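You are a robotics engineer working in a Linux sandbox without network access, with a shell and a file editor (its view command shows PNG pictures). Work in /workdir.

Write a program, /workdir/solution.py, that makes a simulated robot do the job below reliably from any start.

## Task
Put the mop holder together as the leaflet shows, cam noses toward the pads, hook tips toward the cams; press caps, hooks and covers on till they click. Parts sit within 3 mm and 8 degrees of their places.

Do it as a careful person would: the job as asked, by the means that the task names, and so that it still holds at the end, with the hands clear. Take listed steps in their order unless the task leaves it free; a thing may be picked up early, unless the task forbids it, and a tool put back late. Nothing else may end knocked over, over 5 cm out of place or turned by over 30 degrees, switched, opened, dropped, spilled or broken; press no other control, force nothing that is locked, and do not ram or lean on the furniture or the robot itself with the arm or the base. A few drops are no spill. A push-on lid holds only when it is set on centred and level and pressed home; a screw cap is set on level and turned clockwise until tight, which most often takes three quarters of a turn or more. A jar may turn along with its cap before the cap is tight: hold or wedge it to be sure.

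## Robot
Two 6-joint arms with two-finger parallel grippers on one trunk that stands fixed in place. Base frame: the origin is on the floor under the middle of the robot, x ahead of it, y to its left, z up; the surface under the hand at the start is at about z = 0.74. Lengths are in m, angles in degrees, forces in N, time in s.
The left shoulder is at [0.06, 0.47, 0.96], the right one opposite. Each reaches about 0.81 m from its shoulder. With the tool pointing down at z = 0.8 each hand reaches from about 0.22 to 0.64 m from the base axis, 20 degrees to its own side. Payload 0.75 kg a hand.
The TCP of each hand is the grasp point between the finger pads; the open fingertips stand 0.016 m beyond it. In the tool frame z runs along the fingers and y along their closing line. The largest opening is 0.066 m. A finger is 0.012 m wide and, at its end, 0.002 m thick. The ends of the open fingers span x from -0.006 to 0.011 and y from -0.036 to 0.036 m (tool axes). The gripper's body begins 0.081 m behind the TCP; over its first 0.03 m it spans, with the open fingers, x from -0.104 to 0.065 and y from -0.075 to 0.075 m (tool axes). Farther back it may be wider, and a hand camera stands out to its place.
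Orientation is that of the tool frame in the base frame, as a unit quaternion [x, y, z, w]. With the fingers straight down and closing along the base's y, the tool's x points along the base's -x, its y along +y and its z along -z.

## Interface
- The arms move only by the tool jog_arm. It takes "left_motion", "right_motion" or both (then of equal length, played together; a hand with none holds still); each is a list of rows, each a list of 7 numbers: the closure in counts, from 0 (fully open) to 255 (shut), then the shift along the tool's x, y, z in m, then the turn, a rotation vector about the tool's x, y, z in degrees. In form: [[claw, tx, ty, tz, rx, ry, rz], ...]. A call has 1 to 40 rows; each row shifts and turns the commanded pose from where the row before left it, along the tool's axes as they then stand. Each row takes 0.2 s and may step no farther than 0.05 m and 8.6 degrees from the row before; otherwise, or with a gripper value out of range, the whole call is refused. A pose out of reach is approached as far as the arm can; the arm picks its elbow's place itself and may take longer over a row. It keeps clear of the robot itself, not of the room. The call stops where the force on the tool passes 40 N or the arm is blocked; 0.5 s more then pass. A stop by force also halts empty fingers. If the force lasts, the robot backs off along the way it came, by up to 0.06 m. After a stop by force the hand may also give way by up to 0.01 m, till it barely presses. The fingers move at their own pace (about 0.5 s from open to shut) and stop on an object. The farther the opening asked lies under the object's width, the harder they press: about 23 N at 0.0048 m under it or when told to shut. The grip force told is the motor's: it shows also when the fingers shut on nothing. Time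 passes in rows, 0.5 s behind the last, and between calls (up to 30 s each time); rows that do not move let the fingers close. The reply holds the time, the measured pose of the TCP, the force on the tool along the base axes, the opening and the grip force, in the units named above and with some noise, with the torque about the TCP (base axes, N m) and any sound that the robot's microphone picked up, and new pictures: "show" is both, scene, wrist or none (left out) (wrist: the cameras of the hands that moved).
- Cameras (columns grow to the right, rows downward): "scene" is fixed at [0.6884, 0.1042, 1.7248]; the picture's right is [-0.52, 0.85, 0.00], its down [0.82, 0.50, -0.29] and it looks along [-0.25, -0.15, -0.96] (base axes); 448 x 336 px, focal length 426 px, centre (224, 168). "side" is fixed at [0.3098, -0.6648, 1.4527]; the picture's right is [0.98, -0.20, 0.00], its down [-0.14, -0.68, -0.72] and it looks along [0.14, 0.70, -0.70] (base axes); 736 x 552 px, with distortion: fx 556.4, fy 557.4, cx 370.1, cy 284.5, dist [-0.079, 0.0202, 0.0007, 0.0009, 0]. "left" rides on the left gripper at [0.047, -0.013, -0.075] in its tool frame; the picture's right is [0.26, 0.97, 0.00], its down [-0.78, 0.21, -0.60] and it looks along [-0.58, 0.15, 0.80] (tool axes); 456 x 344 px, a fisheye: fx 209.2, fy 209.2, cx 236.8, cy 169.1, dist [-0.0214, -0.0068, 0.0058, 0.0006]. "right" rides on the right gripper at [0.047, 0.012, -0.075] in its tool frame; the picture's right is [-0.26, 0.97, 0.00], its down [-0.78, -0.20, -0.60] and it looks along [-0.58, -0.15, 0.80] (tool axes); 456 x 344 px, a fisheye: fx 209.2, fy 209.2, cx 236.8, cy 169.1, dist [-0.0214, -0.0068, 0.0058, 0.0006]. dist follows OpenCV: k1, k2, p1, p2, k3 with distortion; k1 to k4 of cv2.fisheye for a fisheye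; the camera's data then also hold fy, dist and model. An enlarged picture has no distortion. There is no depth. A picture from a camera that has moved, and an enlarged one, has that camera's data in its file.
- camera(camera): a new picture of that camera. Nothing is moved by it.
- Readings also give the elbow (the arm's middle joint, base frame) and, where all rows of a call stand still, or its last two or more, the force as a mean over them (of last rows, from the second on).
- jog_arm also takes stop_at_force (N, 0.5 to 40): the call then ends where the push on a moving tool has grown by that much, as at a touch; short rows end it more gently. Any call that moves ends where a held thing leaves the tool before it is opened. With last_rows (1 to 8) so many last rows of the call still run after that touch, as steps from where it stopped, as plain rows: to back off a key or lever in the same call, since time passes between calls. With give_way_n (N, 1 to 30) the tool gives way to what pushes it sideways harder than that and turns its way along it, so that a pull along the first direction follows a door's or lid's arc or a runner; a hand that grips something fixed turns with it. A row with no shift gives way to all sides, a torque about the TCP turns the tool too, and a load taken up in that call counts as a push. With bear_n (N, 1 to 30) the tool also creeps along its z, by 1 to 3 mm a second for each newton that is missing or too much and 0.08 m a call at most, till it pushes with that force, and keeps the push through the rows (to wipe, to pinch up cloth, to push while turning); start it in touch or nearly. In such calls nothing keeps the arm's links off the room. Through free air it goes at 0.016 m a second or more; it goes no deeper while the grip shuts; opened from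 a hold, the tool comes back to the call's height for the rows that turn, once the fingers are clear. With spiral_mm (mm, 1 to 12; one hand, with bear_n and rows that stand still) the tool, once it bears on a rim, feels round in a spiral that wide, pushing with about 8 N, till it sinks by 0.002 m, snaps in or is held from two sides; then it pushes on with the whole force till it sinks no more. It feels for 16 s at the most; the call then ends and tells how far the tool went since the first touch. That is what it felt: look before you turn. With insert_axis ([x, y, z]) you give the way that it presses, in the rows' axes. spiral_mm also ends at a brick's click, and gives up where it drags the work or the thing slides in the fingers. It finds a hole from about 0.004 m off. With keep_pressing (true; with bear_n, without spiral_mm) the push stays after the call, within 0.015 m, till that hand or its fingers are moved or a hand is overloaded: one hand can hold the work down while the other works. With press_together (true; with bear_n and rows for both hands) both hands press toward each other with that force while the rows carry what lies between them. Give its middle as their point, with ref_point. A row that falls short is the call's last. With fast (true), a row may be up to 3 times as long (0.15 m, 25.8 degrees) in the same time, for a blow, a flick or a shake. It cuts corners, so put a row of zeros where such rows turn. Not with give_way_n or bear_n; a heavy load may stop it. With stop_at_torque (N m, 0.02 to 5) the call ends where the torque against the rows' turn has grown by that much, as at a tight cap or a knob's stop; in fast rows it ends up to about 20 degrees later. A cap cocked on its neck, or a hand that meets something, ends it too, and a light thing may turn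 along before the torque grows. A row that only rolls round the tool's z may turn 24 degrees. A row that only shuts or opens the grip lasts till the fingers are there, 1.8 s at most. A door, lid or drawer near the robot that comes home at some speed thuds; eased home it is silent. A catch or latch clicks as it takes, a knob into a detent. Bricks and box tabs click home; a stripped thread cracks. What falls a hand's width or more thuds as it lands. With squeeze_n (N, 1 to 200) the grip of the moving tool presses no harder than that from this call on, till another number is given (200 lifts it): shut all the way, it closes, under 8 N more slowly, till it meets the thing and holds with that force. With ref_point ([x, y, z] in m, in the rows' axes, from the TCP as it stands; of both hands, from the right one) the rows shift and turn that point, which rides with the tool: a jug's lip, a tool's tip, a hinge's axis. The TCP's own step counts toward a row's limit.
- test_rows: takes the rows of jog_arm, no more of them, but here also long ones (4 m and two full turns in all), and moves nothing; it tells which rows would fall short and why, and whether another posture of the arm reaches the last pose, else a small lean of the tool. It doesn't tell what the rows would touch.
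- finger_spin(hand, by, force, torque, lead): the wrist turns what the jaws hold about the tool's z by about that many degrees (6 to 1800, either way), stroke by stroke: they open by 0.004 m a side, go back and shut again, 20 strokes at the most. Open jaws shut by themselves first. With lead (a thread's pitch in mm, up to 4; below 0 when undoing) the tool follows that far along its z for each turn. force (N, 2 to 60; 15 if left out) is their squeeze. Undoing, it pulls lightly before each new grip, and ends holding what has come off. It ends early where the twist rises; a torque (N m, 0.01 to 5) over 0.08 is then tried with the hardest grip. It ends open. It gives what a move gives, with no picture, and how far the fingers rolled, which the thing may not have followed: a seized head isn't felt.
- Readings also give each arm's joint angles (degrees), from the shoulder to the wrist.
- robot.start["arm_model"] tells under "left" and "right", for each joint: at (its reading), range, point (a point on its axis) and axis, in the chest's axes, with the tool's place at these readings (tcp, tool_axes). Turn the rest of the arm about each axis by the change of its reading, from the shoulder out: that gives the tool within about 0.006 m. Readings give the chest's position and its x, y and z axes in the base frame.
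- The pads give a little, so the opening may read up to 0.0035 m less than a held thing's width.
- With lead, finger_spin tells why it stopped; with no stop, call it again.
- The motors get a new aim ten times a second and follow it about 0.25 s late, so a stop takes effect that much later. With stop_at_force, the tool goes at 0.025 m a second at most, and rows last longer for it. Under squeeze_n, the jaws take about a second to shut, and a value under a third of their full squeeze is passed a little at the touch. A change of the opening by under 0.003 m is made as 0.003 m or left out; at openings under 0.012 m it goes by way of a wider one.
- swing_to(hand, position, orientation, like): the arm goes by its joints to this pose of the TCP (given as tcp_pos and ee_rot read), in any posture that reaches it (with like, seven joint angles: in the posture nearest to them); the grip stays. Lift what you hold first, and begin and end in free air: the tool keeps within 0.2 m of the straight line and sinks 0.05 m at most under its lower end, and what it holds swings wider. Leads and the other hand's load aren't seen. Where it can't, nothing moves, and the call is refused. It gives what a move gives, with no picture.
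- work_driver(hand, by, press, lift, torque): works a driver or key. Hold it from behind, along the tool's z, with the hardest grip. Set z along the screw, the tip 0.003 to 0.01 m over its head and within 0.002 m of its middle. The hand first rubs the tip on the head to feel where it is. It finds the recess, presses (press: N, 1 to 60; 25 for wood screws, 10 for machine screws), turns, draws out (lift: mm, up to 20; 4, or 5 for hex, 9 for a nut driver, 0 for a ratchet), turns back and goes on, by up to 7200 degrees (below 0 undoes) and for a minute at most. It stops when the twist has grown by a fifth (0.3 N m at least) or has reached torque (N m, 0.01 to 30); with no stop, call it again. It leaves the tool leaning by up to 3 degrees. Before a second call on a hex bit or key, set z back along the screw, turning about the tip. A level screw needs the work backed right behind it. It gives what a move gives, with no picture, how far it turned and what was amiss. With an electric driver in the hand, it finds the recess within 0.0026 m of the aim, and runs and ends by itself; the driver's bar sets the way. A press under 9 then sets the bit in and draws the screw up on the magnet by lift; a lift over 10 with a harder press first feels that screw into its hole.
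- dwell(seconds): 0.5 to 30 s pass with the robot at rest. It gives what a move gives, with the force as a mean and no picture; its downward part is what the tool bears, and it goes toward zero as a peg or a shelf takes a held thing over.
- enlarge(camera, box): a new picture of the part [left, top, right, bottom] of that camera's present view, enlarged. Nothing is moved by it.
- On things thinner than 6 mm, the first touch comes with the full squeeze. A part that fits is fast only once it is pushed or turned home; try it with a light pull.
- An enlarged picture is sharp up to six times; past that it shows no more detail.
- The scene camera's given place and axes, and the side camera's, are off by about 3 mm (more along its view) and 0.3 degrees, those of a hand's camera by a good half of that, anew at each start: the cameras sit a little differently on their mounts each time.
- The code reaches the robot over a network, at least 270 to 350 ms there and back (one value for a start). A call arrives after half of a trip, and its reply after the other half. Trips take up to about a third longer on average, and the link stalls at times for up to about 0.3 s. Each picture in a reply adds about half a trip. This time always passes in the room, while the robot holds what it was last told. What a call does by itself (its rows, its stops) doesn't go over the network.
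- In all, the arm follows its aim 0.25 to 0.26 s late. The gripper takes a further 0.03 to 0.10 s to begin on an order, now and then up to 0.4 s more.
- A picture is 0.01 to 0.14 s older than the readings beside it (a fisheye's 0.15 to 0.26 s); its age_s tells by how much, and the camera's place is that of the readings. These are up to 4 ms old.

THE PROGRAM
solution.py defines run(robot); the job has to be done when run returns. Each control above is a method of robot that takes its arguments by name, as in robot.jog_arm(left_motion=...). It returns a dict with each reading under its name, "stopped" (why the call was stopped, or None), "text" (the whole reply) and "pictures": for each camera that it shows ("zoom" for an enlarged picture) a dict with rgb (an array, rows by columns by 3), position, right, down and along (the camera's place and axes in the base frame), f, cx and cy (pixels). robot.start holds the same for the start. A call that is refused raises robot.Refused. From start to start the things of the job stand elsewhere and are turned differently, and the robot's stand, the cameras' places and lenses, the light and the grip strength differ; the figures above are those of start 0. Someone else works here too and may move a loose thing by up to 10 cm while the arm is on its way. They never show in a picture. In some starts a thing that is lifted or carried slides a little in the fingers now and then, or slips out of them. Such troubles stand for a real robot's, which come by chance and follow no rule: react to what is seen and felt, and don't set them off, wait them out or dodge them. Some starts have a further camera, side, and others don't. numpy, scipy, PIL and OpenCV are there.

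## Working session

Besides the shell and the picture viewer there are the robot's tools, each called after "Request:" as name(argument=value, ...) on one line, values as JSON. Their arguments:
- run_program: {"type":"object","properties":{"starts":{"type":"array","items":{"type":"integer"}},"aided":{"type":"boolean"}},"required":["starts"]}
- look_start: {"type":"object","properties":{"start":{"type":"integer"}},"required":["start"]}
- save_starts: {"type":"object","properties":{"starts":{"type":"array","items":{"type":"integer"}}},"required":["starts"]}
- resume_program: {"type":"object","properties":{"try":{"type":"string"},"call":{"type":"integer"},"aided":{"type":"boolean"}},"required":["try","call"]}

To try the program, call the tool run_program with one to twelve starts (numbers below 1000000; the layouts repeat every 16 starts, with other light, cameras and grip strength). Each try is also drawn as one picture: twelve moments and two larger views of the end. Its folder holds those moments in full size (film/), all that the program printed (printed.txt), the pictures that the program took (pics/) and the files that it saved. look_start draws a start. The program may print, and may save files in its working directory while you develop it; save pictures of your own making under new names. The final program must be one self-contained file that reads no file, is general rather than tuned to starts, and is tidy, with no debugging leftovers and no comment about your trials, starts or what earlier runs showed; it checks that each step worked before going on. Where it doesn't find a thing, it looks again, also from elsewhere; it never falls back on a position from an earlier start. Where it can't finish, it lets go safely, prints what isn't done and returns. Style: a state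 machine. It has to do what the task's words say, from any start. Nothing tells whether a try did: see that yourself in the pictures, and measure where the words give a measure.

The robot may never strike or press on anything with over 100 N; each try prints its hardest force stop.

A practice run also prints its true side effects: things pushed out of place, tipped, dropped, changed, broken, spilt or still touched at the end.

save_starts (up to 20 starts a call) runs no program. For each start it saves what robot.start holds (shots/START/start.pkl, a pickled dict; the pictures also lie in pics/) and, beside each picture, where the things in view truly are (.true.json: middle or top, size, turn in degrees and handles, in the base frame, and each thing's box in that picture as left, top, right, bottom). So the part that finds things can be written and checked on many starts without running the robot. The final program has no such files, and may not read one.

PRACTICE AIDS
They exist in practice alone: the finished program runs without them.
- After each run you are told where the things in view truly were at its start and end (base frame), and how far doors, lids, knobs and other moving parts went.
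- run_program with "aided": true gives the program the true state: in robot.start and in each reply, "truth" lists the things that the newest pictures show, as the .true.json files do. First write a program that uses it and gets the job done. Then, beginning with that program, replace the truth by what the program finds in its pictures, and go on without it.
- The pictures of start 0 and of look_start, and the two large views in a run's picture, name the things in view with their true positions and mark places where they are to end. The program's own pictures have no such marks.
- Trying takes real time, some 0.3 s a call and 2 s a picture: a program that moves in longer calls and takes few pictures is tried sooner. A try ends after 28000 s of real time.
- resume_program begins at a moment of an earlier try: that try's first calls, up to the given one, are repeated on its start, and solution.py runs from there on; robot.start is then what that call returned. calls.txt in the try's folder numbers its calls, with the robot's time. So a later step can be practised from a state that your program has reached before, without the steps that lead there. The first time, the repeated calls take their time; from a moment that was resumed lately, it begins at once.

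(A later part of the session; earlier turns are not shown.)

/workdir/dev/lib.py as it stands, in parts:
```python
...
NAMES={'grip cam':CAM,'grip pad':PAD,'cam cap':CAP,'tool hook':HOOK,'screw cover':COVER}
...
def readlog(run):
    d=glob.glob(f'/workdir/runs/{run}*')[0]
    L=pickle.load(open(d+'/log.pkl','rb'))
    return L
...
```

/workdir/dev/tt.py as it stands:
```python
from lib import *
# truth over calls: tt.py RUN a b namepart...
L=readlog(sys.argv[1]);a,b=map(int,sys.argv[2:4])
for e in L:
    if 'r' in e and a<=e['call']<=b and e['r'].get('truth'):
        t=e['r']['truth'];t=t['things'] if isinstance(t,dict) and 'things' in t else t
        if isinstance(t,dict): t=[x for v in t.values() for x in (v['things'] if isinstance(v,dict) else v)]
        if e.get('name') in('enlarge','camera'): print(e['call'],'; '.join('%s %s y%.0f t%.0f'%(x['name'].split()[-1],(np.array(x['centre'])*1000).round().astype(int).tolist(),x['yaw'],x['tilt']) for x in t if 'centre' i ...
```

Request:
resume_program(try="015_start42", call=401)

```text
start 42: the program ran to its end; ended at 773 s after 132 calls; force stops 0; side effects: none; picture: runs/018_start42/film.png
truly, at the start (base frame, m): grip cam middle [0.654, 0.288, 0.761], turned 150.0 degrees; grip pad middle [0.373, -0.165, 0.763], turned -144.0 degrees; grip cam middle [0.493, 0.347, 0.761], turned 135.0 degrees; grip pad middle [0.392, -0.334, 0.763], turned -108.0 degrees; grip cam middle [0.534, 0.181, 0.761], turned -52.0 degrees; grip pad middle [0.43, -0.17, 0.763], turned -17.0 degrees; cam cap middle [0.599, 0.26, 0.756], turned 23.0 degrees; cam cap middle [0.639, 0.337, 0.756], turned 14.0 degrees; cam cap middle [0.352, 0.072, 0.752], turned 44.0 degrees; tool hook middle [0.47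, -0.235, 0.782], turned -90.0 degrees; tool hook middle [0.47, -0.295, 0.782], turned -90.0 degrees; tool hook middle [0.47, -0.355, 0.782], turned -90.0 degrees; screw cover middle [0.416, 0.124, 0.756], turned -30.0 degrees; screw cover middle [0.4, 0.017, 0.756], turned -163.0 degrees; mop holder work board middle [0.535, -0.055, 0.751], turned -90.0 degrees; holder rail middle [0.565, -0.055, 0.769], turned -90.0 degrees
truly, at the end (base frame, m): grip cam middle [0.58, 0.061, 0.769], turned -93.0 degrees; grip pad middle [0.578, 0.013, 0.771], turned -90.0 degrees; grip cam middle [0.58, -0.141, 0.769], turned -90.0 degrees; grip pad middle [0.578, -0.187, 0.771], turned -90.0 degrees; grip cam middle [0.58, -0.04, 0.769], turned -89.0 degrees; grip pad middle [0.579, -0.087, 0.771], turned 91.0 degrees; cam cap middle [0.599, 0.26, 0.756], turned 23.0 degrees; cam cap middle [0.639, 0.337, 0.756], turned 14.0 degrees; cam cap middle [0.58, -0.034, 0.79], turned -76.0 degrees; tool hook middle [0.47, -0.235, 0.782], turned -90.0 degrees; tool hook middle [0.47, -0.295, 0.782], turned -90.0 degrees; tool hook middle [0.47, -0.355, 0.782], turned -90.0 degrees; screw cover middle [0.416, 0.124, 0.756], turned -30.0 degrees; screw cover middle [0.4, 0.017, 0.756], turned -163.0 degrees; mop holder work board middle [0.535, -0.055, 0.751], turned -90.0 degrees; holder rail middle [0.564, -0.054, 0.769], turned -90.0 degrees
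lean 30 force 20 q [ 46.3  42.9  89.7  -2.9  18.2 -85.4] levers z [-0.001  0.575  0.328  0.002  0.107  0.002] rad [-0.002 -0.21  -0.39  -0.003 -0.186 -0.003] yield [-0.02  2.49  1.66  0.04  3.32  0.18]
1.4:1.3(22) 1.9:1.8(21) 2.4:1.5(21) 2.9:1.7(22) 3.4:1.9(21) 3.9:1.6(22) 4.4:2.1(21) 4.9:1.8(21) 5.4:1.8(20) 5.9:1.4(22) 6.4:1.8(21) 5.9:0.9(23) 5.4:0.5(24) 4.9:0.1(27) 4.4:-0.4(29) 3.9:-0.1(27) 3.4:-0.1(28) 2.9:-0.2(26) 2.4:0.2(26) 1.9:-0.2(26) 1.4:-0.3(27) 0.9:0.1(26) 0.4:-0.3(27) -0.1:-0.3(27) -0.6:0.1(26) -1.1:-0.3(28) -1.6:-0.3(26) -2.1:0.1(25) -2.6:-0.3(26) -3.1:-0.2(27) -3.6:-0.0(27)
lean 30 force 10 q [ 46.2  42.8  90.1  -3.   17.8 -85.4] levers z [-0.001  0.574  0.328  0.003  0.108  0.002] rad [-0.001 -0.21  -0.391 -0.003 -0.186 -0.003] yield [-0.01  1.24  0.83  0.02  1.67  0.09]
0.7:0.1(16) 1.2:-0.1(18) 1.7:0.4(18) 2.2:0.6(15) 2.7:0.9(17) 3.2:0.4(15) 3.7:0.4(15) 4.2:0.6(16) 4.7:0.9(16) 5.2:0.4(15) 5.7:0.4(15) 5.2:-0.3(19) 4.7:-0.6(19) 4.2:-0.4(17) 3.7:-0.3(18) 3.2:-0.5(19) 2.7:-0.3(17) 2.2:-0.6(17) 1.7:-0.4(16) 1.2:-0.7(18) 0.7:-0.5(19) 0.2:-0.3(17) -0.3:-0.7(17) -0.8:-0.4(16) -1.3:-0.0(16) -1.8:-0.4(17) -2.3:-0.4(17) -2.8:-0.1(16) -3.3:-0.2(17) -3.8:-0.6(16) -4.3:-0.4(17)
lean 0 force 15 q [ 44.6  47.8  73.1  -2.3  60.  -85.7] levers z [-0.001  0.518  0.257  0.001 -0.001 -0.   ] rad [-0.002 -0.211 -0.369 -0.002 -0.215 -0.003] yield [-0.01  1.68  0.97  0.02 -0.01 -0.  ]
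-0.0:0.1(20) 0.5:0.6(19) 1.0:0.8(16) 1.5:0.7(16) 2.0:1.2(16) 2.5:1.3(16) 3.0:1.1(17) 3.5:0.9(16) 4.0:1.2(16) 4.5:1.1(14) 5.0:1.1(14) 4.5:0.1(19) 4.0:-0.4(21) 3.5:-0.9(23) 3.0:-1.3(24) 2.5:-1.2(26) 2.0:-1.2(24) 1.5:-0.9(25) 1.0:-1.3(25) 0.5:-1.0(23) -0.0:-0.9(22) -0.5:-1.2(24) -1.0:-0.9(25) -1.5:-1.0(24) -2.0:-0.7(23) -2.5:-0.8(23) -3.0:-1.0(24) -3.5:-0.6(22) -4.0:-0.9(22) -4.5:-0.5(20) -5.0:-0.6(22)
```

```bash
cd /workdir/dev && python3 tt.py 015_start42 340 870 "grip cam" | sed 's/cam //g' | awk '{k=$0; sub(/^[0-9]+ /,"",k); if(k!=p)print; p=k}' | cut -c1-120 | tail -32;  grep -E " review " ../runs/015_start42/trace.txt | awk '$1>=813&&$1<=823' | cut -c1-100; H=70 S=300 python3 show.py 015_start42 823 849 869 
```

```text
352 [580, 61, 769] y-93 t0; [580, -141, 769] y-90 t0; [580, -40, 769] y-89 t0
401 [580, 60, 769] y-93 t0; [580, -141, 769] y-90 t0; [580, -41, 769] y-89 t0
421 [579, 60, 769] y-93 t0; [580, -141, 769] y-90 t0; [580, -41, 769] y-89 t0
462 [580, 61, 769] y-93 t0; [580, -140, 769] y-90 t0; [581, -40, 769] y-89 t0
483 [581, 60, 769] y-93 t0; [582, -140, 769] y-91 t0; [582, -40, 769] y-89 t0
523 [581, 60, 769] y-93 t0; [581, -140, 769] y-91 t0; [581, -41, 769] y-89 t0
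543 [581, 60, 769] y-93 t0; [581, -140, 769] y-91 t0; [582, -40, 769] y-89 t0
607 [581, 60, 769] y-93 t0; [581, -140, 769] y-91 t0; [581, -41, 769] y-89 t0
648 [580, 60, 769] y-93 t0; [581, -140, 769] y-91 t0; [581, -40, 769] y-89 t0
668 [581, 60, 769] y-93 t0; [581, -140, 769] y-91 t0; [581, -41, 769] y-89 t0
689 [580, 60, 769] y-93 t0; [581, -140, 769] y-91 t0; [581, -41, 769] y-89 t0
751 [580, 60, 769] y-93 t0; [581, -141, 769] y-91 t0; [581, -41, 769] y-89 t0
791 [580, 59, 769] y-94 t0; [581, -148, 769] y-84 t0; [580, -41, 769] y-90 t0
813 [579, 59, 769] y-102 t0; [581, -147, 769] y-84 t0; [579, -40, 769] y-90 t0
843 [581, 59, 769] y-92 t0; [581, -147, 769] y-84 t0; [580, -40, 769] y-90 t0
861 [580, 61, 772] y-90 t2; [582, -146, 778] y-84 t2; [581, -39, 775] y-87 t2
866 [580, 61, 769] y-94 t0; [581, -147, 769] y-84 t0; [581, -40, 769] y-87 t0
 817 1199s     review kind=cam o0.86 s0.89 v0.78 misfit=[0.4 0.2 0.5 9.9] rival=-0.01
 817 1199s     review kind=cam o0.83 s0.96 v0.78 misfit=[0.1 0.2 0.5 0.2] rival=0.02
 817 1199s     review kind=pad o0.70 s0.96 v0.90 misfit=[0.1 0.1 0.1 0.3] rival=-0.03
 823 1214s     review kind=cam o0.88 s0.96 v0.77 misfit=[6.3 3.0 2.0 4.6] rival=0.57
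 823 1214s     review kind=pad o0.86 s0.85 v0.90 misfit=[0.2 0.1 0.3 0.4] rival=-0.02
 823 1214s     review kind=pad o0.73 s0.98 v0.88 misfit=[0.1 0.2 0.1 0.5] rival=-0.01
```

View /tmp/a.png

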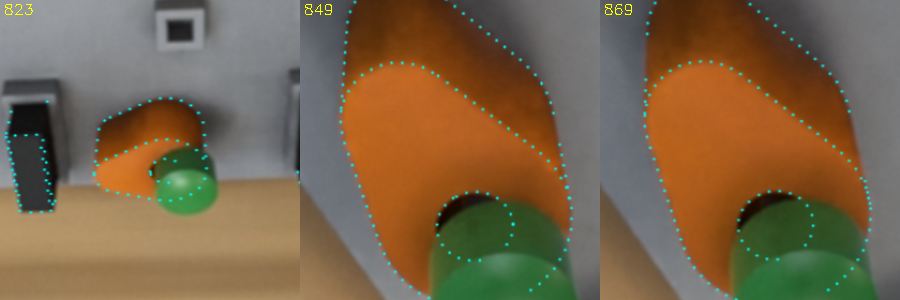

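```bash
cd /workdir/dev && cat > rp.py <<'EOF'
# rp.py RUN a b : solution.py replaying calls a+1..b, printing truth after each
from lib import *
L=readlog(sys.argv[1]);a,b=map(int,sys.argv[2:4])
C=[(e['call'],e['name'],e['kw']) for e in L if e['tag']=='call' and a<e['call']<=b]
open('/workdir/solution.py','w').write(f'''
C={C!r}
def run(robot):
    last=None
    for c,n,kw in C:
        if n=='jog_arm': kw=dict(kw,show='wrist')
        r=getattr(robot,n)(**kw);t=r.get('truth') or []
        o='; '.join('%s %s y%.0f t%.0f'%(x['name'].split()[-1],[round(v*1000) for v in x['centre']],x['yaw'],x['tilt']) for x in t if x['name'] in('grip cam','holder rail'))
        print(c,r.get('clock'),o if o!=last else 'same',r.get('heard'),bool(r.get('stopped')));last=o
''')
EOF
python3 rp.py 015_start41 142 154
```

```text
(no output)
```

Request:
resume_program(try="015_start41", call=142, aided=true)

```text
start 41: the program ran to its end; ended at 239 s after 12 calls; force stops 0; side effects: none; picture: runs/019_start41/film.png
truly, at the start (base frame, m): grip cam middle [0.567, 0.41, 0.761], turned 126.0 degrees; grip pad middle [0.412, -0.362, 0.763], turned 85.0 degrees; grip cam middle [0.501, 0.447, 0.761], turned 177.0 degrees; grip pad middle [0.325, -0.189, 0.763], turned -147.0 degrees; grip cam middle [0.545, 0.351, 0.761], turned 177.0 degrees; grip pad middle [0.324, -0.14, 0.763], turned 68.0 degrees; cam cap middle [0.404, 0.427, 0.756], turned -175.0 degrees; cam cap middle [0.4, 0.285, 0.756], turned -113.0 degrees; cam cap middle [0.29, 0.25, 0.756], turned -141.0 degrees; tool hook middle [0.37, -0.135, 0.782], turned -90.0 degrees; tool hook middle [0.37, -0.195, 0.782], turned -90.0 degrees; tool hook middle [0.37, -0.255, 0.782], turned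 -90.0 degrees; screw cover middle [0.351, 0.203, 0.756], turned 27.0 degrees; screw cover middle [0.563, -0.164, 0.756], turned -117.0 degrees; mop holder work board middle [0.435, 0.045, 0.751], turned -90.0 degrees; holder rail middle [0.465, 0.045, 0.769], turned -90.0 degrees
truly, at the end (base frame, m): grip cam middle [0.48, 0.061, 0.769], turned -90.0 degrees; grip pad middle [0.412, -0.362, 0.763], turned 85.0 degrees; grip cam middle [0.48, 0.161, 0.769], turned -90.0 degrees; grip pad middle [0.325, -0.189, 0.763], turned -147.0 degrees; grip cam middle [0.48, -0.039, 0.769], turned -91.0 degrees; grip pad middle [0.324, -0.14, 0.763], turned 68.0 degrees; cam cap middle [0.404, 0.427, 0.756], turned -175.0 degrees; cam cap middle [0.4, 0.285, 0.756], turned -113.0 degrees; tool hook middle [0.37, -0.135, 0.782], turned -90.0 degrees; tool hook middle [0.37, -0.195, 0.782], turned -90.0 degrees; tool hook middle [0.37, -0.255, 0.782], turned -90.0 degrees; screw cover middle [0.351, 0.203, 0.756], turned 27.0 degrees; screw cover middle [0.563, -0.164, 0.756], turned -117.0 degrees; holder rail middle [0.464, 0.046, 0.769], turned -90.0 degrees; mop holder work board middle [0.435, 0.045, 0.751], turned -90.0 degrees; leaflet middle [0.737, 0.053, 0.873], turned -89.0 degrees
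143 220.6 cam [480, 61, 769] y-91 t0; cam [480, 160, 788] y-90 t1; cam [480, -40, 769] y-91 t0; rail [464, 46, 769] y-90 t0 None False
144 221.9 cam [481, 60, 769] y-91 t0; cam [481, 161, 782] y-90 t1; cam [480, -40, 769] y-91 t0; rail [464, 45, 769] y-90 t0 None False
145 223.2 cam [480, 60, 769] y-91 t0; cam [480, 160, 777] y-90 t1; cam [480, -40, 769] y-91 t0; rail [464, 46, 769] y-90 t0 None False
146 224.6 cam [480, 61, 769] y-90 t0; cam [480, 161, 769] y-90 t1; cam [480, -39, 769] y-91 t0; rail [464, 46, 769] y-90 t0 None False
147 225.7 same None False
148 227.0 cam [480, 61, 769] y-90 t0; cam [480, 161, 769] y-90 t0; cam [480, -39, 769] y-91 t0; rail [464, 46, 769] y-90 t0 None False
149 229.2 same None False
150 230.5 same None False
151 None same None False
152 236.7 same None False
153 237.8 same None False
154 None same None False
```

```bash
cd /workdir/dev && cat > jumps.py <<'EOF'
from lib import *
for d in sorted(sum([glob.glob(f'/workdir/runs/{a}*') for a in sys.argv[1:]],[])):
    L=readlog(d.split('/')[-1]);prev={};low={};o=[]
    for e in L:
        if e['tag']!='call': continue
        r=e['r']
        if e['name']=='jog_arm':
            for s in('left','right'): low.setdefault('p',[]).append(r[s+'_tcp_pos'])
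        if not r.get('truth'): continue
        now={}
        for x in r['truth']:
            if x['name'] in NAMES or x['name']=='holder rail': now.setdefault(x['name'],[]).append(x)
        for n,xs in now.items():
            full={'screw cover':2,'holder rail':1}.get(n,3)
            if len(xs)!=full: continue
            if n in prev:
                c0,k0,ys=prev[n];P=np.array(low['p'][max(k0-1,0):])
                for x,y in zip(xs,ys):
                    dp=(np.array(x['centre'])-y['centre'])*1000;dy=(x['yaw']-y['yaw']+180)%360-180
                    near=np.linalg.norm(P-y['centre'],axis=1).min()*1000
                    if (np.linalg.norm(dp)>2.5 or abs(dy)>2.5) and near>35: o.append('  %d-%d %s at %s by %s yaw %.0f hand %.0f'%(c0,e['call'],n,y['centre'],dp.round(),dy,near))
            prev[n]=(e['call'],len(low.get('p',[])),xs)
    print(d.split('/')[-1]);print('\n'.join(o[:7]))
EOF
python3 jumps.py 014 015
```

```text
014_start33
  53-54 grip cam at [0.423, 0.291, 0.784] by [ -26. -243.    1.] yaw 10 hand 238
  124-125 grip cam at [0.53, 0.347, 0.781] by [-1.  1. 48.] yaw 0 hand 63
  125-126 grip cam at [0.529, 0.348, 0.829] by [-133. -253.  -42.] yaw 60 hand 283
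  147-148 grip cam at [0.392, 0.096, 0.783] by [141. -33.  42.] yaw -51 hand 154
  190-191 grip cam at [0.632, 0.295, 0.779] by [ 3. -1. 23.] yaw 0 hand 37
  191-192 grip cam at [0.635, 0.294, 0.802] by [-251. -298.  -22.] yaw 64 hand 382
  391-392 cam cap at [0.4, 0.189, 0.777] by [ -16. -195.    0.] yaw -20 hand 192
014_start34
  53-54 grip cam at [0.507, 0.184, 0.785] by [ -95. -188.    1.] yaw 15 hand 217
  122-123 grip cam at [0.67, 0.243, 0.761] by [ 1.  0. 20.] yaw 0 hand 40
  125-126 grip cam at [0.67, 0.243, 0.788] by [-245. -197.   -2.] yaw 97 hand 320
  144-145 grip cam at [0.426, 0.045, 0.761] by [ 0.  0. 18.] yaw 0 hand 40
  147-148 grip cam at [0.426, 0.045, 0.782] by [153.  15.  46.] yaw 51 hand 170
  179-180 grip cam at [0.492, 0.344, 0.78] by [ 0.  0. 24.] yaw 0 hand 38
  180-181 grip cam at [0.492, 0.344, 0.804] by [ -65. -296.  -18.] yaw 86 hand 298
014_start40
  55-56 grip cam at [0.518, 0.304, 0.786] by [  14. -343.   41.] yaw -139 hand 334
  94-95 grip cam at [0.594, 0.18, 0.761] by [-1.  0. 21.] yaw 0 hand 36
  97-98 grip cam at [0.592, 0.18, 0.784] by [-207. -193.    0.] yaw -49 hand 277
  169-170 grip cam at [0.639, 0.25, 0.786] by [-109. -190.   40.] yaw -121 hand 217
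  312-313 grip pad at [0.385, -0.013, 0.772] by [0. 0. 0.] yaw -5 hand 630
  314-315 grip pad at [0.385, -0.014, 0.779] by [142.  23.  24.] yaw 131 hand 151
  402-403 cam cap at [0.528, 0.226, 0.787] by [-151. -234.  -11.] yaw -39 hand 279
015_start33
  54-55 grip cam at [0.423, 0.29, 0.784] by [ -26. -243.    1.] yaw 10 hand 238
  118-119 grip cam at [0.529, 0.348, 0.781] by [ 0. -1. 48.] yaw 0 hand 61
  119-120 grip cam at [0.529, 0.347, 0.829] by [-132. -250.  -44.] yaw 60 hand 280
  143-144 grip cam at [0.394, 0.096, 0.784] by [138. -33.  44.] yaw -51 hand 151
  178-179 grip cam at [0.633, 0.295, 0.795] by [-248. -299.  -10.] yaw 85 hand 380
  392-393 cam cap at [0.586, 0.274, 0.778] by [-200. -276.   -4.] yaw -40 hand 336
  455-456 cam cap at [0.4, 0.192, 0.776] by [ 128. -126.   44.] yaw -28 hand 188
015_start34
  84-85 grip cam at [0.506, 0.185, 0.786] by [ -90. -128.    0.] yaw -84 hand 161
  152-153 grip cam at [0.492, 0.344, 0.799] by [  87. -281.   26.] yaw 117 hand 285
  165-166 grip cam at [0.583, 0.059, 0.794] by [-3.  0. 16.] yaw 0 hand 39
  167-168 grip cam at [0.58, 0.059, 0.81] by [ 0.  0. 12.] yaw -1 hand 36
  200-201 grip cam at [0.669, 0.243, 0.786] by [-211. -157.    5.] yaw 137 hand 272
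  201-202 grip cam at [0.458, 0.086, 0.791] by [-43. -29.  -4.] yaw -39 hand 64
  266-267 grip pad at [0.462, -0.005, 0.763] by [-1.  2. 15.] yaw 0 hand 39
015_start36
  54-55 grip cam at [0.45, 0.29, 0.785] by [ -33. -293.   -2.] yaw -113 hand 290
  119-120 grip cam at [0.6, 0.212, 0.761] by [ 0.  1. 20.] yaw 0 hand 36
  122-123 grip cam at [0.599, 0.213, 0.783] by [-185. -219.    2.] yaw -10 hand 283
  191-192 grip cam at [0.518, 0.333, 0.784] by [ -75. -257.    1.] yaw 0 hand 264
  215-216 grip cam at [0.443, 0.076, 0.784] by [138. -15.  46.] yaw 10 hand 146
  245-246 grip cam at [0.582, 0.058, 0.784] by [ 0. -1. 29.] yaw 0 hand 41
  308-309 grip pad at [0.414, -0.006, 0.763] by [-1.  1. 17.] yaw 0 hand 42
015_start41
  51-52 grip cam at [0.544, 0.351, 0.761] by [ 1.  0. 22.] yaw 0 hand 40
  54-55 grip cam at [0.548, 0.349, 0.789] by [ -68. -388.   34.] yaw 92 hand 386
  77-78 grip cam at [0.567, 0.41, 0.761] by [-52. -22.   0.] yaw 20 hand 64
  94-95 grip cam at [0.513, 0.388, 0.785] by [ -29. -326.   39.] yaw 124 hand 319
  130-131 grip cam at [0.501, 0.448, 0.785] by [ -22. -287.   42.] yaw 92 hand 292
  147-148 grip cam at [0.48, 0.061, 0.769] by [-4. -8.  0.] yaw -16 hand 102
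  147-148 grip cam at [0.48, -0.039, 0.769] by [-2. -1.  0.] yaw -9 hand 202
015_start42
  55-56 grip cam at [0.533, 0.181, 0.789] by [ -67. -147.   -2.] yaw -28 hand 161
  120-121 grip cam at [0.492, 0.347, 0.781] by [ 0.  1. 47.] yaw 0 hand 62
  121-122 grip cam at [0.492, 0.348, 0.828] by [ -28. -311.  -44.] yaw 125 hand 303
  187-188 grip cam at [0.652, 0.288, 0.788] by [-186. -202.    0.] yaw 70 hand 271
  213-214 grip cam at [0.462, 0.086, 0.783] by [121. -26.  49.] yaw 49 hand 131
  246-247 grip pad at [0.373, -0.166, 0.763] by [-2.  3. 15.] yaw 0 hand 43
  248-249 grip pad at [0.371, -0.163, 0.778] by [ 0.  0. 10.] yaw 0 hand 37
015_start44
  54-55 grip cam at [0.542, 0.15, 0.782] by [-189. -152.    3.] yaw -58 hand 246
  120-121 grip cam at [0.438, 0.22, 0.784] by [ -82. -223.    3.] yaw 28 hand 240
  181-182 grip cam at [0.564, 0.238, 0.761] by [ 1.  0. 19.] yaw 0 hand 38
  184-185 grip cam at [0.564, 0.239, 0.783] by [ -82. -229.   42.] yaw -169 hand 247
  359-360 cam cap at [0.415, 0.16, 0.778] by [  62. -144.   43.] yaw 11 hand 170
  429-430 cam cap at [0.351, 0.287, 0.756] by [ 0.  1. 20.] yaw 0 hand 35
  432-433 cam cap at [0.35, 0.288, 0.78] by [ 129. -375.   38.] yaw -119 hand 397
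```

```bash
cd /workdir/dev && cat > jumps.py <<'EOF'
from lib import *
for d in sorted(sum([glob.glob(f'/workdir/runs/{a}*') for a in sys.argv[1:]],[])):
    L=readlog(d.split('/')[-1]);prev={};o=[];P=np.zeros((2,3))
    for e in L:
        if e['tag']!='call': continue
        r=e['r']
        if e['name']=='jog_arm': P=np.array([r[s+'_tcp_pos'] for s in('left','right')]);t=r['clock']
        if not r.get('truth'): continue
        now={}
        for x in r['truth']:
            if x['name'] in NAMES or x['name']=='holder rail': now.setdefault(x['name'],[]).append(x)
        for n,xs in now.items():
            if len(xs)!={'screw cover':2,'holder rail':1}.get(n,3): continue
            if n in prev:
                c0,P0,ys=prev[n]
                for x,y in zip(xs,ys):
                    dp=(np.array(x['centre'])-y['centre'])*1000;dy=(x['yaw']-y['yaw']+180)%360-180
                    near=min(np.linalg.norm(P0-y['centre'],axis=1).min(),np.linalg.norm(P-x['centre'],axis=1).min())*1000
                    if (np.linalg.norm(dp)>2.5 or abs(dy)>2.5) and near>40: o.append('  %d-%d t%.0f %s at %s by %s yaw %.0f hand %.0f'%(c0,e['call'],t,n,y['centre'],dp.round(),dy,near))
            prev[n]=(e['call'],P,xs)
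    print(d.split('/')[-1],*o[:int(os.environ.get('N',8))],sep='\n')
EOF
python3 jumps.py 014 015; python3 - <<'EOF'
from lib import *
for run,a,b in (('015_start41',143,150),('015_start42',780,790)):
  for e in readlog(run):
    if e['tag']=='call' and a<=e['call']<=b:
        r=e['r'];print(e['call'],r.get('clock'),r.get('left_finger_gap'),r.get('left_contact_force'),'; '.join('%s y%.0f t%.0f'%([round(v*1000) for v in x['centre']],x['yaw'],x['tilt']) for x in r['truth'] if x['name'] in('grip cam','holder rail')))
EOF
```

```text
014_start33
  500-501 t768 tool hook at [0.419, -0.348, 0.786] by [ 4.  0. -1.] yaw 3 hand 40
014_start34
014_start40
  513-514 t841 tool hook at [0.424, -0.355, 0.782] by [3. 0. 0.] yaw -1 hand 46
  515-516 t843 tool hook at [0.428, -0.355, 0.782] by [-3.  0.  1.] yaw 0 hand 45
  548-549 t895 grip cam at [0.531, -0.041, 0.769] by [0. 0. 6.] yaw 1 hand 106
  548-549 t895 grip cam at [0.532, 0.059, 0.769] by [-1.  0.  7.] yaw 0 hand 51
  548-549 t895 grip cam at [0.531, -0.141, 0.769] by [1. 0. 4.] yaw 0 hand 200
  548-549 t895 grip pad at [0.529, -0.189, 0.771] by [1. 1. 3.] yaw 0 hand 244
  548-549 t895 grip pad at [0.529, 0.012, 0.771] by [-1.  0.  7.] yaw 0 hand 63
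  548-549 t895 grip pad at [0.53, -0.088, 0.771] by [0. 0. 5.] yaw 0 hand 149
015_start33
015_start34
  285-286 t474 grip cam at [0.58, 0.06, 0.769] by [1. 0. 0.] yaw 4 hand 57
015_start36
015_start41
  77-78 t132 grip cam at [0.567, 0.41, 0.761] by [-52. -22.   0.] yaw 20 hand 84
  147-148 t226 grip cam at [0.48, 0.061, 0.769] by [-4. -8.  0.] yaw -16 hand 102
  147-148 t226 grip cam at [0.48, -0.039, 0.769] by [-2. -1.  0.] yaw -9 hand 201
  148-149 t228 grip cam at [0.476, 0.053, 0.769] by [ 3. -1.  1.] yaw 9 hand 110
  148-149 t228 grip cam at [0.478, -0.04, 0.769] by [0. 1. 0.] yaw -4 hand 203
  149-150 t230 grip cam at [0.479, 0.052, 0.77] by [-9. -1.  2.] yaw 1 hand 125
  149-150 t230 grip cam at [0.479, 0.16, 0.769] by [-3.  9.  2.] yaw 134 hand 57
  149-150 t230 grip cam at [0.478, -0.039, 0.769] by [-2.  7.  2.] yaw 129 hand 204
015_start42
  783-784 t1155 grip cam at [0.581, -0.141, 0.769] by [ 0. -7.  0.] yaw 7 hand 216
  859-860 t1278 grip cam at [0.579, 0.06, 0.769] by [1. 1. 4.] yaw 0 hand 203
  859-860 t1278 grip cam at [0.58, -0.04, 0.769] by [1. 1. 7.] yaw 1 hand 104
  859-860 t1278 grip pad at [0.578, 0.013, 0.771] by [0. 1. 5.] yaw -1 hand 156
  859-860 t1278 grip pad at [0.579, -0.087, 0.771] by [0. 1. 9.] yaw 0 hand 57
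  859-860 t1278 cam cap at [0.579, 0.066, 0.79] by [2. 1. 3.] yaw 0 hand 209
  859-860 t1278 cam cap at [0.58, -0.034, 0.789] by [1. 1. 7.] yaw -1 hand 110
  859-860 t1278 holder rail at [0.564, -0.054, 0.77] by [0. 1. 8.] yaw 0 hand 91
015_start44
143 220.7 0.036 [-11.4, 6.6, 1.9] [480, 61, 769] y-91 t0; [480, 160, 788] y-90 t1; [480, -40, 769] y-91 t0; [464, 46, 769] y-90 t0
144 221.8 0.036 [-6.1, 2.7, 2.8] [480, 61, 769] y-91 t0; [480, 161, 782] y-90 t1; [480, -40, 769] y-91 t0; [464, 46, 769] y-90 t0
145 223.0 0.036 [0.8, -1.8, 3.1] [480, 61, 769] y-91 t0; [480, 161, 776] y-90 t1; [480, -40, 769] y-91 t0; [464, 46, 769] y-90 t0
146 224.2 0.036 [-3.1, 1.3, 6.1] [480, 61, 769] y-90 t0; [480, 161, 769] y-90 t1; [480, -39, 769] y-91 t0; [464, 46, 769] y-90 t0
147 225.2 0.036 [-1.2, -0.7, 5.6] [480, 61, 769] y-90 t0; [480, 161, 769] y-90 t1; [480, -39, 769] y-91 t0; [464, 46, 769] y-90 t0
148 226.4 0.0534 [3.8, -2.4, 2.0] [476, 53, 769] y-106 t0; [479, 160, 769] y-93 t0; [478, -40, 769] y-100 t0; [464, 46, 769] y-90 t0
149 228.4 0.0534 [3.7, -2.4, -5.0] [479, 52, 770] y-97 t2; [479, 160, 769] y-98 t0; [478, -39, 769] y-104 t0; [464, 46, 770] y-90 t0
150 229.6 0.0655 [0.9, -0.5, -4.7] [470, 51, 772] y-96 t5; [476, 169, 771] y36 t4; [476, -32, 771] y25 t4; [456, 45, 773] y-90 t4
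780 1149.7 0.0 [-11.2, 7.7, 1.7] [580, 60, 769] y-93 t0; [581, -141, 769] y-91 t0; [581, -41, 769] y-89 t0; [565, -55, 769] y-90 t0
781 1150.9 0.0 [-11.2, 8.5, 1.4] [580, 60, 769] y-93 t0; [581, -141, 769] y-91 t0; [581, -41, 769] y-89 t0; [565, -55, 769] y-90 t0
782 1152.0 0.0 [-10.7, 9.7, 1.4] [580, 60, 769] y-93 t0; [581, -141, 769] y-91 t0; [581, -41, 769] y-89 t0; [565, -55, 769] y-90 t0
783 1153.6 0.0 [-5.1, 4.7, 8.3] [580, 60, 769] y-93 t0; [581, -141, 769] y-91 t0; [581, -41, 769] y-89 t0; [565, -55, 769] y-90 t0
784 1155.0 0.0 [8.3, -6.0, 14.8] [580, 60, 769] y-94 t0; [581, -148, 769] y-84 t0; [580, -41, 769] y-89 t0; [564, -55, 770] y-90 t0
785 1156.5 0.0 [12.0, -9.7, 19.7] [580, 59, 769] y-94 t0; [581, -148, 769] y-84 t0; [579, -41, 769] y-90 t0; [564, -55, 769] y-90 t0
786 1157.9 0.0 [6.9, -5.0, 21.7] [580, 59, 769] y-94 t0; [581, -148, 769] y-84 t0; [579, -41, 769] y-90 t0; [564, -55, 769] y-90 t0
787 1159.3 0.0 [7.3, -6.2, 27.1] [580, 59, 769] y-94 t0; [581, -148, 769] y-84 t0; [579, -41, 769] y-90 t0; [564, -55, 769] y-90 t0
788 1161.2 0.0 [-9.3, 7.5, 0.5] [580, 59, 769] y-94 t0; [581, -148, 769] y-84 t0; [580, -41, 769] y-90 t0; [564, -55, 769] y-90 t0
789 1162.8 0.0 [3.0, -2.1, -5.5] [580, 59, 769] y-94 t0; [581, -148, 769] y-84 t0; [580, -41, 769] y-90 t0; [564, -55, 769] y-90 t0
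790 1164.3 0.066 [0.2, -0.6, -2.9] [580, 59, 769] y-94 t0; [581, -148, 769] y-84 t0; [580, -41, 769] y-90 t0; [564, -55, 769] y-90 t0
```

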